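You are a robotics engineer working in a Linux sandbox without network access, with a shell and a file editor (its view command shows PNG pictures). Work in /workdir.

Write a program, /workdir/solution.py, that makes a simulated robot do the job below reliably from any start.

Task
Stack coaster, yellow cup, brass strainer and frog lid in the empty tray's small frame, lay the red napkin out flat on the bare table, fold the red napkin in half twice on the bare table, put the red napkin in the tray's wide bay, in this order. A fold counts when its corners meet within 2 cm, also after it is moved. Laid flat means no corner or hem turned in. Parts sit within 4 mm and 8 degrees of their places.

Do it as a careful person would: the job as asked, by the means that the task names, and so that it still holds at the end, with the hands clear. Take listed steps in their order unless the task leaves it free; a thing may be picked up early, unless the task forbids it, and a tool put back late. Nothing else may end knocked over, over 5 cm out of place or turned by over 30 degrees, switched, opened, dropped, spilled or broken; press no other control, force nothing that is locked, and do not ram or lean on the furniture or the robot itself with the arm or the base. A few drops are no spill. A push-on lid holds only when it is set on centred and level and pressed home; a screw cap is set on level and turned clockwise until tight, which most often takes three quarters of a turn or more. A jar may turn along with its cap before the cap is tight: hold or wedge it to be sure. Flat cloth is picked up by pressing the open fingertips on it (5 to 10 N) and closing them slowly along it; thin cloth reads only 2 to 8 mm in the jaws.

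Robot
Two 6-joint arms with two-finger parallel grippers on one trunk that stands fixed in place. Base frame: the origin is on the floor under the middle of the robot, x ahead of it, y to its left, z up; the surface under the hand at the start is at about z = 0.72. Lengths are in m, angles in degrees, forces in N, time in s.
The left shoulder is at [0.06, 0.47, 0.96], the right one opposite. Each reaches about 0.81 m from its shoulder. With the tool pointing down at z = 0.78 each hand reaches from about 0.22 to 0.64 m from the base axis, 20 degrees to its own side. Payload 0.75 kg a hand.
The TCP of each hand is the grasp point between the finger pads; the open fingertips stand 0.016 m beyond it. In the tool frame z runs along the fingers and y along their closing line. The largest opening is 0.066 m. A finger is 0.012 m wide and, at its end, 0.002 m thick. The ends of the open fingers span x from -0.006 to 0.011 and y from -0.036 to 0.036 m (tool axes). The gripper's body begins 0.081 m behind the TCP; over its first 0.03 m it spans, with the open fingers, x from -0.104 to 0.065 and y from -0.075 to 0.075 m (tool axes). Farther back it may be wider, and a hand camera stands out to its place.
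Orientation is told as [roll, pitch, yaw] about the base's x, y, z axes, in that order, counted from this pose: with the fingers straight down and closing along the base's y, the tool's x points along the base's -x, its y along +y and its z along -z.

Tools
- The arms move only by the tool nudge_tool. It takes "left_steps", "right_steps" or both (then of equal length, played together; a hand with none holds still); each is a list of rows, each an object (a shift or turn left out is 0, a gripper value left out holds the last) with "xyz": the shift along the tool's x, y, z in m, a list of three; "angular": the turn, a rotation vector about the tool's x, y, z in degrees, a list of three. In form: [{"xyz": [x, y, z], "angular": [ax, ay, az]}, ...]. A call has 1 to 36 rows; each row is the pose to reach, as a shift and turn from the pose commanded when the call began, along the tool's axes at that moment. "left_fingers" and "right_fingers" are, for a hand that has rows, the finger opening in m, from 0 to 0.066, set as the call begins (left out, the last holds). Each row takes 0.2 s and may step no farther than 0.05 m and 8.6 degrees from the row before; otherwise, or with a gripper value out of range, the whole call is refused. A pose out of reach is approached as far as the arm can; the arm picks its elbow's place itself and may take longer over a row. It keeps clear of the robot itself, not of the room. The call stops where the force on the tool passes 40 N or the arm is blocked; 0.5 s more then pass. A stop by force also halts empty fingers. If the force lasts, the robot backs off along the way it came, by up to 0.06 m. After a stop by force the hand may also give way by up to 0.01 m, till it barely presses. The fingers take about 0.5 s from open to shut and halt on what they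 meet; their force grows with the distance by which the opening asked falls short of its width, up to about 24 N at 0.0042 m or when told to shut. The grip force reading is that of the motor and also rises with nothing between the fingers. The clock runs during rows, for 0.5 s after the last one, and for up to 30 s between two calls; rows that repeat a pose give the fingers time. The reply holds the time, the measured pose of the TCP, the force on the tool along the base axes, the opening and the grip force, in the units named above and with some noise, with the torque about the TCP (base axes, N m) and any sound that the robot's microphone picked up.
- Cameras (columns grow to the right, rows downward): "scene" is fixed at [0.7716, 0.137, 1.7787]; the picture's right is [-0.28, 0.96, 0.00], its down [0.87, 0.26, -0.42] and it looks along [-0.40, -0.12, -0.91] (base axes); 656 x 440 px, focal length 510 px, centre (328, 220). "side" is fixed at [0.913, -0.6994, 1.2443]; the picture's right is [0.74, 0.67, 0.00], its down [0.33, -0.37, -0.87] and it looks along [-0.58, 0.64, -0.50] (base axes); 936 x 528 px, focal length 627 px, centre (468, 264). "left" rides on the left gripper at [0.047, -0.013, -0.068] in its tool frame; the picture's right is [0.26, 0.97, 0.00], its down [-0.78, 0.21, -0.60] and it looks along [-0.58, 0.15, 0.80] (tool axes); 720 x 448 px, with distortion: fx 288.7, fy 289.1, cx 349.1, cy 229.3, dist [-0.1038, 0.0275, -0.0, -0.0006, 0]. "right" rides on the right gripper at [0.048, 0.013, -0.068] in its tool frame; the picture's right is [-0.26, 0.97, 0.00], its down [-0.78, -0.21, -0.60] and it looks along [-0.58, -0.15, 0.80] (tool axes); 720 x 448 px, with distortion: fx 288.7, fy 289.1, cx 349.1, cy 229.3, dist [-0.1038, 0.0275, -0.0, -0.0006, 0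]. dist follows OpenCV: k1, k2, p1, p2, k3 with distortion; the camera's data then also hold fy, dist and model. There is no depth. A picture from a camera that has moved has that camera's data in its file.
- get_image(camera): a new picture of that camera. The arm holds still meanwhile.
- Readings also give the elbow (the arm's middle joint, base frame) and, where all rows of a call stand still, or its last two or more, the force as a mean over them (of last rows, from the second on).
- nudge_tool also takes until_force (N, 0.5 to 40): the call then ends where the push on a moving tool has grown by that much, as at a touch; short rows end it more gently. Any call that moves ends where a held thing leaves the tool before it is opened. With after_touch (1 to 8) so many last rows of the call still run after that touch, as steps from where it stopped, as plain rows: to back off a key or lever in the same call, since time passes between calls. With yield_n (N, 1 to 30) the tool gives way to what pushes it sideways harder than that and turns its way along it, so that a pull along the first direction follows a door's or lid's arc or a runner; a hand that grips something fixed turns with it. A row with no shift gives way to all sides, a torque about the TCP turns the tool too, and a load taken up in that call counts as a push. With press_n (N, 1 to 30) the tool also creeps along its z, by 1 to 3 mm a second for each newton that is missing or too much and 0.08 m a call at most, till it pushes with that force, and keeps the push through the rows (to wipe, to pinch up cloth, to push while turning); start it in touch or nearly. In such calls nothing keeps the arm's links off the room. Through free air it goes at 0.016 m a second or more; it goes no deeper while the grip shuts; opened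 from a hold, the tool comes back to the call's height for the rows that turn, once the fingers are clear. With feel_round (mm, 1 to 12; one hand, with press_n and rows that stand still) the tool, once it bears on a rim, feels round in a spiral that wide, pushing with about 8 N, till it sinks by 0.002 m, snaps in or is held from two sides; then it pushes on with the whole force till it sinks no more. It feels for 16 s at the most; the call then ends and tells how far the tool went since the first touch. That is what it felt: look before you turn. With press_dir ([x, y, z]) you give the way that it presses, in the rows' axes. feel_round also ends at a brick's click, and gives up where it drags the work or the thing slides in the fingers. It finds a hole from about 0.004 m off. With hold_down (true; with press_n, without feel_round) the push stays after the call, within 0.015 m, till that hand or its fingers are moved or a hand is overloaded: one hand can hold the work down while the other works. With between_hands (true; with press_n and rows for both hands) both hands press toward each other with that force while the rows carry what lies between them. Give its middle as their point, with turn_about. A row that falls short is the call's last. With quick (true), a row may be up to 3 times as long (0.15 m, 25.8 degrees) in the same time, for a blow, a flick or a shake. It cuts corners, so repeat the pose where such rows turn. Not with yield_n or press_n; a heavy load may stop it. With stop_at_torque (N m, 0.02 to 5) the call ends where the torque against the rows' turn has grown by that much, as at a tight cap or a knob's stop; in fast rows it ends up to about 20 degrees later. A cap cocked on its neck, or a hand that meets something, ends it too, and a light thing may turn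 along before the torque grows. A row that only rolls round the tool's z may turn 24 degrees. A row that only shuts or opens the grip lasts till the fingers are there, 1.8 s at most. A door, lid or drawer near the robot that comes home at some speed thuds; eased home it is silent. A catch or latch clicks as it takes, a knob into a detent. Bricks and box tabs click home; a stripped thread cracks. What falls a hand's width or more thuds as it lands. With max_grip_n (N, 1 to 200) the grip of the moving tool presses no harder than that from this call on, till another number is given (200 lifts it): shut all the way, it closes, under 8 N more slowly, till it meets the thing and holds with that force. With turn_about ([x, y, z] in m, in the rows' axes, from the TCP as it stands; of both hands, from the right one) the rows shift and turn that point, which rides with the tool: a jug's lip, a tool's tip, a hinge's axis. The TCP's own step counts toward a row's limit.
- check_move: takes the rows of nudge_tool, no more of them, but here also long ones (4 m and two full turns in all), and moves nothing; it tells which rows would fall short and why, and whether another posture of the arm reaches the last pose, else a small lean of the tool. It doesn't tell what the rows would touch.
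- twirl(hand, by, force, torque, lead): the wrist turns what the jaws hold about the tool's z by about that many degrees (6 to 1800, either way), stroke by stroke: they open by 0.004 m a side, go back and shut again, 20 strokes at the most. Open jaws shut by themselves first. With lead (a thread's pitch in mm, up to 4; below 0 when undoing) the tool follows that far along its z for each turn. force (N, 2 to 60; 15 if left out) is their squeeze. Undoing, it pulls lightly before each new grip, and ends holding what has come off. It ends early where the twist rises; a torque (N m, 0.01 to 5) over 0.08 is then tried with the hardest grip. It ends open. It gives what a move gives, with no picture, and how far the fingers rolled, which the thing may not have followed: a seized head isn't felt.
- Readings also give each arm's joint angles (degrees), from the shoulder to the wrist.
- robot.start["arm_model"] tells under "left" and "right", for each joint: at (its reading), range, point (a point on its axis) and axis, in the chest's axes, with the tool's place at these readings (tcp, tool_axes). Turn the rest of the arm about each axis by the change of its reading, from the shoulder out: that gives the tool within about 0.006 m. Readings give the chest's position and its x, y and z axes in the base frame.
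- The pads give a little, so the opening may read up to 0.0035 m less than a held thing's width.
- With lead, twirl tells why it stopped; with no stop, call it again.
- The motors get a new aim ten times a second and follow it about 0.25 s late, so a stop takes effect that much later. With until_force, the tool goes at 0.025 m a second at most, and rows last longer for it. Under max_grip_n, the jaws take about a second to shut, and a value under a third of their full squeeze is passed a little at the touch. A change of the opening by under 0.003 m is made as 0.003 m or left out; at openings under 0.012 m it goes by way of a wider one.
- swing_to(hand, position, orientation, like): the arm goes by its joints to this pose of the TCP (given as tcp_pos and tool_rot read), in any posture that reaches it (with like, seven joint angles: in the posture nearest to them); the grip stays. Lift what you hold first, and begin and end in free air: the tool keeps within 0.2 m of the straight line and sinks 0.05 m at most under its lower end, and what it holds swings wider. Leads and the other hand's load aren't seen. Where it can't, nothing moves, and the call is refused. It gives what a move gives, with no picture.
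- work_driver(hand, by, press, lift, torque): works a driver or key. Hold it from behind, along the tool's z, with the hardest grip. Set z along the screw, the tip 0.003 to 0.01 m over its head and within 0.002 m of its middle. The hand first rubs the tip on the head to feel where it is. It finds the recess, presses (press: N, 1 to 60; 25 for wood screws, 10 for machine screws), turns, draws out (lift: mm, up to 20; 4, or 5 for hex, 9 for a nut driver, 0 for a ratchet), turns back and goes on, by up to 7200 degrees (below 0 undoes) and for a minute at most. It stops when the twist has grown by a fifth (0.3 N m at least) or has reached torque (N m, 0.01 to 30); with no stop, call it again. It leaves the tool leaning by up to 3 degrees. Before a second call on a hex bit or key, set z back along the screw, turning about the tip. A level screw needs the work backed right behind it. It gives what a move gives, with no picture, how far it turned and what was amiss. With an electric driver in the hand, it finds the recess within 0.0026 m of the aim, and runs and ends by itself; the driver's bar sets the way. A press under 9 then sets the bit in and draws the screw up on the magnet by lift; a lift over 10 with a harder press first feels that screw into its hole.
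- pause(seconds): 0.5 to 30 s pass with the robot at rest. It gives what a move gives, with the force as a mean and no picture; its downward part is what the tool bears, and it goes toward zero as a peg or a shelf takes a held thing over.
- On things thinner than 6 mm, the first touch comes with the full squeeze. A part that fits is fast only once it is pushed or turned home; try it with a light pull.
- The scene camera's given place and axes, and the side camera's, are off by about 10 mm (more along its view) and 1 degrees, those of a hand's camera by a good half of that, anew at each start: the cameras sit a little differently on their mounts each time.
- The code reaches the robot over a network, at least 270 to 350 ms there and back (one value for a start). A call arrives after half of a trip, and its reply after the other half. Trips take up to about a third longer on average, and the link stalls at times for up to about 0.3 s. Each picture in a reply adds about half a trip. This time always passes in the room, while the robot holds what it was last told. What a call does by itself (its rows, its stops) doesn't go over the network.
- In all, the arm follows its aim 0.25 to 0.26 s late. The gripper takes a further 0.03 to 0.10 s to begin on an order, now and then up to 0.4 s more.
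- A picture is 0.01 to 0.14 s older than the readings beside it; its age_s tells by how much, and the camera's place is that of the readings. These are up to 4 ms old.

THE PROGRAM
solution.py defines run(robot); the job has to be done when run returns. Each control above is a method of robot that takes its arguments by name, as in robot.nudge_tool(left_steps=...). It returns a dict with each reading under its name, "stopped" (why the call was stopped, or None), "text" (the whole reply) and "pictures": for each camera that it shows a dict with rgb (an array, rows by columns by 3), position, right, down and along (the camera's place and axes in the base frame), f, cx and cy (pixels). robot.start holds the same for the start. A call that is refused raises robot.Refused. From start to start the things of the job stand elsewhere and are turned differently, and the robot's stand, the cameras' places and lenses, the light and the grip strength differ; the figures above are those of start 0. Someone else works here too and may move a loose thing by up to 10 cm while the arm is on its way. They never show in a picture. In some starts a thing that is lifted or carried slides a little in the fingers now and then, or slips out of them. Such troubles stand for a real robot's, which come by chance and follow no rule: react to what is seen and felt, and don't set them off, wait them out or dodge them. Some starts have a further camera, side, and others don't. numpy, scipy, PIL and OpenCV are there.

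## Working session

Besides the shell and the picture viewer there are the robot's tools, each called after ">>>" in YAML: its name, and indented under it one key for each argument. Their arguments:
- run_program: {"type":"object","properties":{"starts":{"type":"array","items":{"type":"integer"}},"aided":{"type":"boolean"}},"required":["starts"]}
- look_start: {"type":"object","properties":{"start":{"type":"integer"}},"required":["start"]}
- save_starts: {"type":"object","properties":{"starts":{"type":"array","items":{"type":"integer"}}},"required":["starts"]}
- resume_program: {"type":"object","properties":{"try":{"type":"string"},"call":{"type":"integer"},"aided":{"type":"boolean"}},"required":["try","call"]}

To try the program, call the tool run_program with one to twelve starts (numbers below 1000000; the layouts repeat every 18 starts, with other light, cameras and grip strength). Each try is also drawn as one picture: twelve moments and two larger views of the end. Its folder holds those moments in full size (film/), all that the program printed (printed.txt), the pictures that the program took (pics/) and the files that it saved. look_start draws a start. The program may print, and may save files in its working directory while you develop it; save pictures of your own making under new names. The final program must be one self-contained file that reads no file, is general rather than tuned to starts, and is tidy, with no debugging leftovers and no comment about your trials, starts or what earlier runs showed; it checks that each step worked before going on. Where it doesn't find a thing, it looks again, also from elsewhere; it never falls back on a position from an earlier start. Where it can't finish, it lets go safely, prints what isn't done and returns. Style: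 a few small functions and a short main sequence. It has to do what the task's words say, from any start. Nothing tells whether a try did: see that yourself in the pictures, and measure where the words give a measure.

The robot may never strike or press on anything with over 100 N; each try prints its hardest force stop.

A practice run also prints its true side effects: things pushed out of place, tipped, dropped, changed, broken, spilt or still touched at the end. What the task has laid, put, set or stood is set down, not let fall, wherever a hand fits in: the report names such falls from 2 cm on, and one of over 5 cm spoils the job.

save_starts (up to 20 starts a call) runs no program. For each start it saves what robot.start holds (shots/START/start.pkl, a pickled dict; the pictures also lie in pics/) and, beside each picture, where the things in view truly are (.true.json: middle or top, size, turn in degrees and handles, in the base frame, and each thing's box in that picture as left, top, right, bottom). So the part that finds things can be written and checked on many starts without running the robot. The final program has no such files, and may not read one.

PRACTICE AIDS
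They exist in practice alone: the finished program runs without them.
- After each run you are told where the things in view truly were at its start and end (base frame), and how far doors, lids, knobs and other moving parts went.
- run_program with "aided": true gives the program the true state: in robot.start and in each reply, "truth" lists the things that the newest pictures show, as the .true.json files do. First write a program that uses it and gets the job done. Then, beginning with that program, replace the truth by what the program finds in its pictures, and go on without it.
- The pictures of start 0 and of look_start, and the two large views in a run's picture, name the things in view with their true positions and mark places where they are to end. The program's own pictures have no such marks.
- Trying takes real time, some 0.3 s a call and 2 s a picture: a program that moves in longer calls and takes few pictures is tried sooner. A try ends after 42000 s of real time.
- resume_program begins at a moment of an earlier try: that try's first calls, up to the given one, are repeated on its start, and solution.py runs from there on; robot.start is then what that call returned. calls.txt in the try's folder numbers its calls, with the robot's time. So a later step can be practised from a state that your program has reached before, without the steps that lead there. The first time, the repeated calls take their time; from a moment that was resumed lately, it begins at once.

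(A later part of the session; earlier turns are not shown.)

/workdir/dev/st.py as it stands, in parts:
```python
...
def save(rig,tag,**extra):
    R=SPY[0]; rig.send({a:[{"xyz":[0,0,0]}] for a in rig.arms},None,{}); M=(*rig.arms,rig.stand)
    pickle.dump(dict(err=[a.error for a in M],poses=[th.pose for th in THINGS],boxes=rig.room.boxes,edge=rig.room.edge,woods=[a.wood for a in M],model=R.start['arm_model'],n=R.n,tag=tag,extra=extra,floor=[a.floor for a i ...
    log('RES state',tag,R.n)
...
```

```bash
cd /workdir && for s in 90 91 103 106; do echo "== $s"; grep ^RES runs/204_start$s/dev.txt | sed -n '/RES state t1/,/RES F2/p' | tail -11 | grep -E "RES +(far|off|sight)" | sed -E "s/RES +//; s/, / /g; s/\] \[/|/g; s/'//g" | cut -c1-190; done; for s in 111 103 105; do echo "== $s"; grep ^RES runs/204_start$s/dev.txt | sed -n '/RES state laid/,/RES F1/p' | grep -E "RES +(before|drawn|grips|land|st |tilts)" | head -12| sed -E "s/RES +//; s/, / /g; s/\] \[/|/g; s/'//g" | tr '\n' ';'; echo; done; python3 - <<'E'
from PIL import Image
import glob
rows=[sorted(glob.glob(f'runs/204_start{s}/top*.png'))[:4] for s in (90,91,103,106)]+[[f for s in (111,105) for f in sorted(glob.glob(f'runs/204_start{s}/top*.png'))[:2]]]
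W=Image.new('RGB',(1500,1200))
for i,r in enumerate(rows):
    for j,f in enumerate(r): W.paste(Image.open(f),(i*300,j*300))
W.save('tmp/v.png')
E
```

```text
== 90
sight ([-12 -12|[3 -1 1|16 4 12]])
far [460 11] c [[-4 -1 1|-16 7 13|-82 16 128|-85 15 122]] tips [[-68 119 97|-72 22 95]|hd8 t32>-34 hd0 t27>68|0.0014 0.0019]
sight False
far [460 11] c [[-3 -1 1|-16 7 12|-39 14 80|-42 12 75]] tips [[-37 117 55|-35 19 45]|hd38 t32>-36 hd0 t18>57|0.0014 0.0019]
sight ([6 2|[-4 -3 1|9 5 12]])
far [459 5] c [[5 -3 1|-9 4 8|-31 14 62|-35 13 57]] tips [[-28 119 29|-30 20 27]|hd55 t32>-34 hd0 t14>46|0.0016 0.0019]
off [460 2|[3 8 1|-3 -8 7|-6 -34 63|-5 -38 59]] tip [-12 -32 28]
off [459 2|[4 7 1|-4 -7 7|-5 -41 60|-6 -44 54]] tip [-11 -33 28]
off [459 2|[4 7 1|-4 -7 7|-2 11 56|-7 3 49]] tip [-9 6 33]
== 91
sight ([-5 -22|[-5 3 1|4 2 5]])
far [461 -1] c [[12 8 1|4 6 5|-88 17 129|-85 16 124]] tips [[-71 120 95|-72 20 95]|hd8 t32>-35 hd-0 t27>67|0.0017 0.0019]
sight ([-9 1|[-3 7 1|5 5 5]])
far [460 8] c [[4 7 1|-5 4 5|-46 17 82|-44 15 76]] tips [[-40 121 56|-36 19 45]|hd38 t32>-36 hd0 t18>56|0.0017 0.0019]
sight ([-1 2|[-3 5 1|6 2 5]])
far [457 9] c [[3 5 1|-6 2 5|-39 15 67|-38 13 61]] tips [[-32 120 28|-32 17 29]|hd55 t32>-35 hd0 t14>45|0.0014 0.0019]
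off [454 8|[-2 5 1|2 -4 5|-12 -36 67|-10 -36 61]] tip [-13 -30 29]
off [454 8|[-2 5 1|2 -4 6|-6 -26 50|1 -22 37]] tip [-13 -30 29]
off [454 8|[-2 5 1|2 -4 1|-2 20 1|6 3 4]] tip [-12 8 32]
== 103
sight ([-30 -3|[0 1 1|24 -1 5]])
far [449 80] c [[-4 -1 1|-29 0 6|-83 34 124|-77 4 112]] tips [[-73 116 98|-73 18 95]|hd9 t32>-35 hd0 t27>67|0.0019 0.0015]
sight ([8 -1|[-4 0 1|21 1 6]])
far [450 72] c [[4 0 1|-21 1 6|-40 33 75|-37 2 62]] tips [[-38 113 51|-37 16 45]|hd38 t33>-35 hd-0 t18>56|0.0019 0.0015]
sight ([0 1|[-4 -1 1|21 0 6]])
far [449 72] c [[4 -1 1|-21 0 5|-36 36 54|-32 5 42]] tips [[-33 115 28|-33 19 25]|hd52 t30>-35 hd2 t16>47|0.0019 0.0015]
off [449 64|[1 12 1|-1 -13 5|-36 -28 53|-5 -24 42]] tip [-18 -25 24]
off [450 64|[1 12 1|-1 -13 5|-19 -19 45|6 -10 14]] tip [-18 -23 23]
off [451 63|[1 12 1|-1 -12 4|-17 25 12|4 -6 5]] tip [-15 15 30]
== 106
sight ([-8 -24|[-3 0 3|3 2 10]])
far [479 11] c [[7 1 3|0 3 11|-78 24 128|-78 21 126]] tips [[-73 119 105|-70 16 96]|hd8 t32>-35 hd0 t27>67|0.0019 0.0019]
sight ([30 -37|])
far [516 -19] c [[56 42 3|50 43 11|-37 24 82|-37 20 80]] tips [[-40 119 53|-35 16 48]|hd38 t32>-36 hd0 t19>56|0.0019 0.0019]
sight False
far [516 -19] c [[57 42 3|51 43 11|-28 25 62|-28 21 61]] tips [[-32 120 29|-30 17 29]|hd55 t32>-35 hd-0 t14>45|0.0019 0.0019]
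off [473 35|[1 3 3|-1 -2 11|17 -84 63|22 -84 61]] tip [26 -84 28]
off [473 35|[1 3 3|-1 -3 11|26 -90 49|29 -86 45]] tip [27 -84 28]
off [473 35|[1 3 4|-1 -2 11|27 -33 44|33 -40 23]] tip [27 -45 32]
== 111
grips [10 15|0 240];before [-132 130 -139 129];land l [-1 3 4] 0.1;land l [5 -2 3] 0.2;land l [-4 -2 4] -0.1;land l [4 0 3] -0.2;land r [-1 2 4] 0.1;land r [2 -2 3] 0.2;land r [1 1 4] 0.2;st [[4 0|1 1]];st [[3 2|0 -2]];st [[3 2|0 -2]];
== 103
grips [15 15|0 243];before [-130 134 -135 136];land r [0 0 3] 0.1;land l [1 0 2] 0.1;st [[1 0|0 0]];st [[1 0|-1 -2]];st [[1 0|-1 -2]];st [[1 0|-1 -2]];tilts [0.2 0.1 0.2 0.2 0.1|-0.7 0.1 0.0 0.0 0.0];drawn l [9 15];drawn r [16];
== 105
grips [15 15|0 247];before [-134 133 -133 132];land r [-1 0 3] -0.1;land l [0 0 2] -0.1;st [[0 0|-1 0]];st [[-1 1|-1 0]];st [[-1 2|-2 -1]];st [[-1 2|-1 -1]];tilts [0.2 -0.1 0.1 0.3 0.3|-0.6 -0.1 -0.0 -0.3 -0.4];drawn l [17 16];drawn r [11 27];grips [15 15|0 249];
```

View /workdir/tmp/v.png

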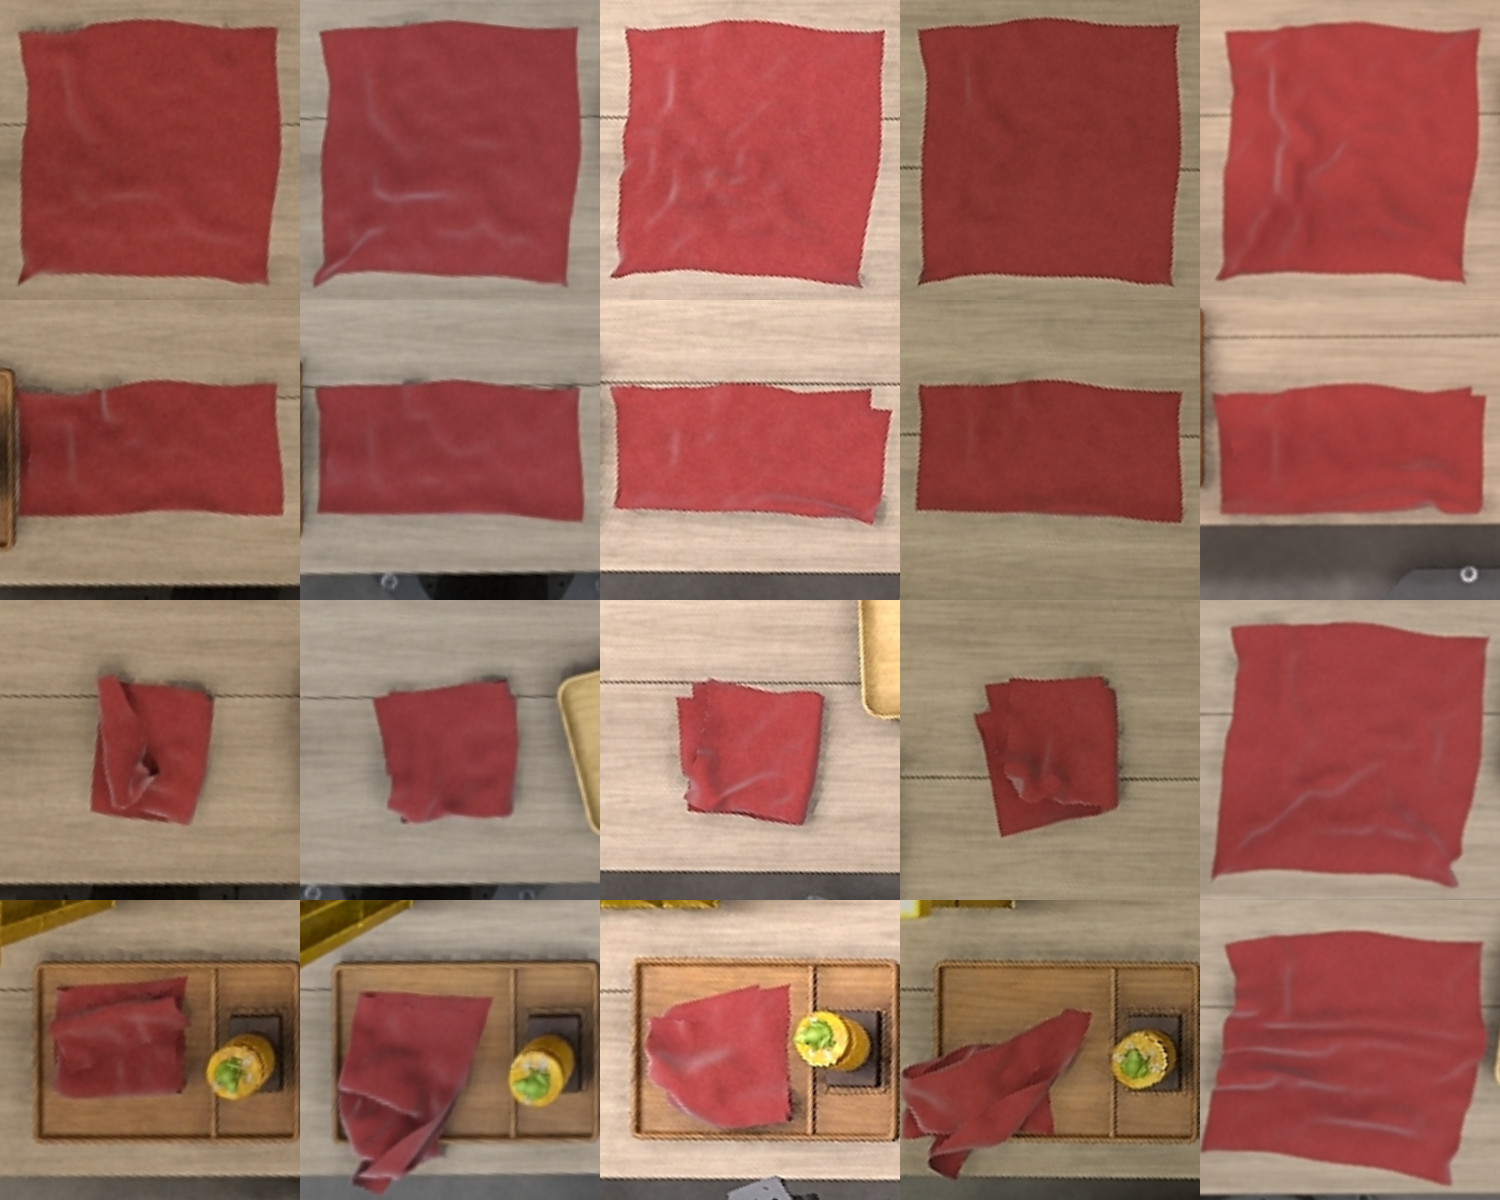

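```bash
cd /workdir; wc -l src/*; cat src/f_cloth.py src/g_lay.py
```

```text
  109 src/a_base.py
   90 src/b1_room.py
  261 src/b2_robot.py
  270 src/c_vision.py
  158 src/d_survey.py
  211 src/e_stack.py
  145 src/f_cloth.py
  132 src/g_lay.py
  209 src/h_fold.py
  204 src/h_turn.py
   29 src/i_main.py
 1818 total


# ---------------------------------------------------------------- seeing and gripping the napkin

SIDE = 0.268                 # length of a hem as it lies
HOLD = 0.121                 # half the distance between two hands that hold a hem by its corners


class Outline:
    """The napkin's outline in a square area of a picture, taken to lie at a height over the table."""

    def __init__(self, view, middle, half, height=0.003):
        cell = max(0.0007, half / 280)
        points = grid(middle[:2] - half, middle[:2] + half, cell, height)
        tints, seen = view.from_above(points)
        red = ndimage.binary_opening(seen & (tints[..., 0] - tints[..., 1] > (.2 if isinstance(view.mount, Arm) else .4)))
        rims = cv2.findContours(red.astype(np.uint8), cv2.RETR_EXTERNAL, cv2.CHAIN_APPROX_NONE)[0]
        rim = max(rims, key=cv2.contourArea, default=np.zeros((1, 1, 2), np.int32))
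        column, row = rim[:, 0].T
        run = np.r_[0, np.cumsum(norm(np.diff(points[row, column], axis=0)))]
        even = np.searchsorted(run, np.arange(0, run[-1] + 1e-6, 0.001)).clip(0, len(run) - 1)
        self.rim = points[row, column][even]
        self.real = ndimage.binary_erosion(seen, iterations=4)[row, column][even]
        self.area = cv2.contourArea(rim) * cell ** 2
        inside = cv2.fillPoly(np.zeros(red.shape, np.uint8), [rim], 1)
        self.middle = points[inside > 0].mean(0)
        self.inner = points[::4, ::4][ndimage.distance_transform_edt(inside)[::4, ::4] * cell > .026]

    def tips(self, span=22, widest=125):
        """Its corners anticlockwise, each a point and the heading into the cloth, as judged over span mm of rim."""
        back, ahead = (unit(np.roll(self.rim, step, 0) - self.rim) for step in (span, -span))
        sharp = np.where(np.cross(ahead, back)[:, 2] > 0, dot(back, ahead), -1) + 1e-9 * np.arange(len(back))
        peaks = (sharp == ndimage.maximum_filter1d(sharp, 2 * span, mode="wrap")) & (sharp > np.cos(np.radians(widest)))
        found = []
        for index in np.flatnonzero(peaks & ndimage.minimum_filter1d(self.real, span, mode="wrap")):
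            near, inward = np.take(self.rim, index + np.arange(-6, 7), 0, mode="wrap"), back[index] + ahead[index]
            found.append((near[np.argmin(near @ inward)], heading(inward)))
        return found

    def tip_near(self, point, within, **options):
        """The corner that is nearest to a point, or None."""
        near = [tip for tip in self.tips(**options) if norm((tip[0] - point)[:2]) < within]
        return min(near, key=lambda tip: norm((tip[0] - point)[:2]), default=None)

    def farthest(self, corner, way):
        """The point of the rim near a corner that lies farthest along a way; None if that is out of sight."""
        near = norm((self.rim - corner)[:, :2]) < .045
        index = np.argmax(self.rim @ way + near)
        return self.rim[index] if near[index] and self.real[index] else None

    def squared(self, corner, ways):
        """Where the two outermost edges near a corner would meet, given the ways out across them; None if hidden."""
        tip = self.farthest(corner, ways.sum(0))
        if tip is None:
            return None
        beyond = (self.rim[self.real & (norm(self.rim - tip) < .03)] - tip) @ ways.T
        return at_height(tip + beyond.max(0) @ ways, 0)

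    def fills(self, length, width, slack):
        """Whether it is about a rectangle of this size."""
        size = sorted(cv2.minAreaRect(self.rim[:, :2].astype(np.float32))[1])
        return np.allclose(size, [width, length], atol=slack) and self.area > (.92 - 6 * slack) * size[0] * size[1]

    def corners(self):
        """Its outermost points near left, near right, far right and far left."""
        yaw = wrap(cv2.minAreaRect(self.rim[:, :2].astype(np.float32))[2], 90)
        return np.array([self.rim[np.argmax(self.rim @ toward(yaw + 135 + 90 * k))] for k in range(4)])


def overview(rig, height=0.003):
    """The napkin's outline in the scene picture."""
    return Outline(look_over(rig), np.array([rig.room.edge + .2, TRAY.place[1] - .3]), 0.5, height)


def pinch_pose(tip, inward, bite, yaw, lean):
    """The fingertips on the table either side of a corner, reaching in from its tip as far as the bite."""
    pose = hand_pose([0, 0, 0], yaw, lean)
    end = apply(pose, np.outer(np.linspace(-.006, .011, 18), [1, 0, 0]))
    low = end[:, 2].min()
    return shifted(pose, at_height(tip + toward(inward) * (bite - max(end[end[:, 2] < low + .003] @ toward(inward))), -low))


def stance(rig, arm, tip, inward, width=0.05, bite=0.023, lean=10, outward=False):
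    """What the easiest pinch of a corner costs, and its pose as a function of the corner's place."""
    options = [(2 * abs(turn_) + abs(tilt - lean), inward + 180 * outward + turn_, tilt)
               for turn_ in range(-30, 31, 5) for tilt in range(-20, 51, 5)]
    poses = np.array([pinch_pose(tip, inward, bite, yaw, tilt) for _, yaw, tilt in options])
    over = rig.room.arm_strain(arm, poses, width)[1].max(1)
    brink = poses[:, 0, 3] - np.abs(poses[:, 0, 1]) * width / 2 < rig.room.edge
    costs = np.array([cost for cost, *_ in options]) + 3000 * np.maximum(over + .003, 0) + NO_WAY * (brink | (over > .005))
    return costs.min(), lambda place: pinch_pose(place, inward, bite, *options[costs.argmin()][1:])


def cheapest(rig, arm, options, width):
    """Of these poses, each with a cost, the best one that the arm can take."""
    over = rig.room.arm_strain(arm, np.array([pose for _, pose in options]), width)[1].max(1)
    return options[np.argmin([cost for cost, _ in options] + 1e4 * np.maximum(over + .008, 0))][1]


def has_cloth(*arms):
    return all(.0006 < arm.width < .012 for arm in arms)


def close_ups(rig, corners, width):
    """Looks at a corner with each hand, and returns where they truly are; None if one is not there."""
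    rig.travel({arm: aimed(at_height(tip, 0), yaw, -5, .08) for arm, (tip, yaw) in corners.items()}, over=.1, grip=width)
    found = {arm: Outline(rig.look(arm), tip, .07).tip_near(tip, .03) for arm, (tip, _) in corners.items()}
    return found if all(found.values()) else None


def sweep(rig, goals, width):
    """Sets the open fingertips on the table and shuts them on the cloth between them."""
    rig.steer(lifted(goals, .03), give=(0.003, 10, 10, 5), grip=width, max_grip_n=200)
    rig.lower(goals, hover=.014, within=.002)
    for arm in goals:
        rig.press(arm, 6, 3)
        arm.floor = np.clip(arm.tip[2] - goals[arm][2, 3] + .001, -.005, .002)
        for force in (6, 4, 3):
            if arm.width > .012:
                rig.press(arm, force, 2, grip=0)
    return has_cloth(*goals)


def pinch_corners(rig, corners):
    """Takes a corner of a single layer in each hand."""
    found = close_ups(rig, {arm: (tip, heading(stance(rig, arm, tip, inward)[1](tip)[:3, 1]) - 90)
                            for arm, (tip, inward) in corners.items()}, 0.05)
    if found is None:
        return False
    plans = {arm: stance(rig, arm, found[arm][0], corners[arm][1]) for arm in found}
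    return all(cost < NO_WAY for cost, _ in plans.values()) and sweep(
        rig, {arm: pose(found[arm][0]) for arm, (_, pose) in plans.items()}, 0.05)


def let_go(rig, arms, width=0.045):
    """Opens and lifts those of the hands that are not wide open."""
    if arms := [arm for arm in arms if arm.width < .063]:
        rig.stay(arms, grip=width)
        rig.steer(lifted(now(arms), .05), give=FREE, speed=0.08)


def hem(rig, site, ahead, height, lean=10):
    """Both hands holding a hem by its corners, ahead of a point and at a height."""
    return {arm: hand_pose(site + [ahead, HOLD * side, height + arm.floor], -45 * side, lean)
            for arm, side in zip(rig.arms, (1, -1))}


# ---------------------------------------------------------------- laying the napkin out

def lane(room, x, half):
    """The lowest and highest y along which a thing of this half width can be drawn over bare table toward x."""
    free = [y for y in np.arange(DISH.place[1], TRAY.place[1], .005)
            if room.bare([at_height([x + ahead, y], 0) for ahead in np.arange(0, SIDE, .02)], 0.005)]
    if len(free) * .005 < SIDE:
        raise Trouble("there is no room on the table for the napkin")
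    half = min(half, (free[-1] - free[0]) / 2)
    return free[0] + half, free[-1] - half


def lay_site(room):
    """Where the middle of the flat napkin's near hem is to lie."""
    x = max(room.edge + .03, .29)
    return at_height([x, np.clip(0, *lane(room, x, SIDE / 2 + .05))], 0)


def take_wad(rig, arm, wad, yaw):
    """Pinches a wad of the heaped napkin lightly, at about this heading."""
    goal = cheapest(rig, arm, [(abs(turn_) + lean, hand_pose(wad, yaw + turn_, lean))
                               for turn_ in range(-70, 71, 10) for lean in range(0, 41, 5)], .06)
    rig.travel({arm: shifted(goal, UP * .07)}, grip=.06, max_grip_n=12)
    if rig.room.top_near(wad, 0) > TABLE and not still_there(DISH, rig.look(arm)):
        return False
    rig.lower({arm: goal}, hover=.035, within=.002)
    rig.press(arm, 6, 3)
    rig.press(arm, 6, 1, grip=0)
    return arm.width > .002


def draw_out(rig, site):
    """Draws the heap low out of the dish and round a bend, hand after hand, so that two corners trail flat."""
    yaw = DISH.yaw + 90
    wad = at_height(overview(rig, .02).middle + toward(yaw - 10) * .043, .075)
    bend = at_height([site[0] + .075, min(TRAY.place[1] - .225, DISH.place[1] + .39)], .065)
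    way = [*zip(np.linspace(wad, bend - [0, .04, 0], 7), np.linspace(yaw, 88, 7)),
           (bend + [.025, -.01, 0], 70), (bend + [.095, 0, -.015], 50)]
    for arm, about in ((rig.right, 0), (rig.left, -180)):
        part = [(tip, yaw) for tip, yaw in way if norm((tip - arm.shoulder)[:2]) < .7]
        if len(part) < 2 or not take_wad(rig, arm, at_height(part[0][0], .008), part[0][1] + about):
            return
        twist, way = heading(arm.pose[:3, 1]) - 90 - part[0][1], way[len(part) - 1:]
        part.append((at_height(part[-1][0], .015), part[-1][1]))
        rig.steer(*[{arm: hand_pose(tip, yaw + twist, 10)} for tip, yaw in part], speed=0.1, free=False)
        let_go(rig, [arm])
        park(rig)


def lies_flat(room, outline):
    """Whether the napkin lies square to the robot on the bare table, stretched out and with four sharp corners."""
    corners = outline.corners()
    sides, diagonals = (norm(corners - np.roll(corners, step, 0)) for step in (1, 2))
    return (sides.min() > .24 and diagonals.min() > .355 and outline.area > .064 and room.bare(corners, 0)
            and abs(heading(corners[2:].sum(0) - corners[:2].sum(0))) < 12
            and all(outline.tip_near(corner, .008, span=16, widest=115) for corner in corners))


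def in_reach(rig, arm, outline):
    """The corners of the outline that a hand can pinch."""
    return [tip for tip in outline.tips(widest=115) if rig.room.bare([tip[0]], .012) and stance(rig, arm, *tip)[0] < NO_WAY]


def tug(rig, outline, way):
    """Pulls the corner on one side of the napkin outward, which opens it up. False if there is none to pull."""
    arm, edge = rig.left if way > 0 else rig.right, rig.room.edge
    for corner in sorted(in_reach(rig, arm, outline), key=lambda tip: -tip[0] @ toward(way)):
        out = unit(corner[0] - outline.middle)
        goal = np.clip(outline.middle + .26 * out, [edge + .02, DISH.place[1], 0], [edge + .42, TRAY.place[1] - .15, 1])
        if out @ toward(way) > .6 and (goal - corner[0]) @ out > .03:
            goal[2] = min(rig.room.top_near(goal, .05), TABLE + .03) + .02
            if pinch_corners(rig, {arm: corner}):
                rig.steer(lifted(now([arm]), goal[2] - arm.tip[2]), {arm: hand_pose(goal, heading(-out), 10)}, speed=0.08)
            return True
    return False


def near_hem(rig, outline):
    """The corners at both ends of a hem that faces the robot, one for each hand; or None."""
    options = []
    for pair in product(*(in_reach(rig, arm, outline) for arm in rig.arms)):
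        chord = pair[1][0] - pair[0][0]
        first, last = (np.argmin(norm(outline.rim - tip)) for tip, _ in pair)
        rim = np.roll(outline.rim, -first, 0)[:(last - first) % len(outline.rim) + 1]
        bulge, askew = np.abs(np.cross(rim - rim[0], unit(chord))).max(), abs(wrap(heading(chord) + 90))
        if .17 < norm(chord) < .29 and bulge < .045 and askew < 55 and outline.area > .036:
            options.append((norm(chord) - bulge - askew / 1000, dict(zip(rig.arms, pair))))
    return max(options, key=lambda option: option[0], default=(0, None))[1]


def spread(rig, site):
    """Lifts the napkin by the two held corners and lays it down from its far hem to the site."""
    far = min(.345, .675 - site[0])
    rig.steer(lifted(now(rig.arms), .04), speed=0.08)
    rig.steer(hem(rig, site, .08, .15), hem(rig, site, .2, .31, 35), hem(rig, site, far, .30, 55),
              give=(0.003, 15, 20, 15), free=False)
    rig.steer(*[hem(rig, site, *station) for station in ((far - .005, .245, 55), (.205, .21, 35), (.125, .16, 20),
                                                            (.055, .08), (.012, .025))],
              give=(0.002, 15, 20, 15), speed=0.1, free=False)
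    rig.steer(hem(rig, site, .002, .006), speed=0.06, free=False)


def trails_flat(rig, site):
    """Whether the napkin lies stretched out beyond the hands, with both far corners sharp."""
    outline = Outline(rig.look(), site + [SIDE / 2, 0, 0], .22)
    far = [outline.tip_near(site + [.25, side * SIDE / 2, 0], .05, span=16, widest=115) for side in (1, -1)]
    return all(far) and norm(far[0][0] - far[1][0]) > .25 and all(
        norm(tip - arm.tip) > .236 for (tip, _), arm in zip(far, rig.arms))


def lay_out(rig):
    """Lays the napkin out flat on the bare table."""
    ways, laid = cycle((-65, 130, 50, -130)), False
    for attempt in range(14):
        outline, site = overview(rig), lay_site(rig.room)
        if lies_flat(rig.room, outline):
            return
        corners, laid = not laid and near_hem(rig, outline), False
        DBG('hem', corners)
        with suppress(Trouble):
            if norm((outline.middle - DISH.place)[:2]) < .15:
                draw_out(rig, site)
            elif not corners:
                any(tug(rig, outline, next(ways)) for _ in range(4))
            elif laid := pinch_corners(rig, corners):
                spread(rig, site)
                if has_cloth(*rig.arms) and not trails_flat(rig, site):
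                    spread(rig, site)
        let_go(rig, rig.arms)
    raise Trouble("the napkin does not lie flat")
```

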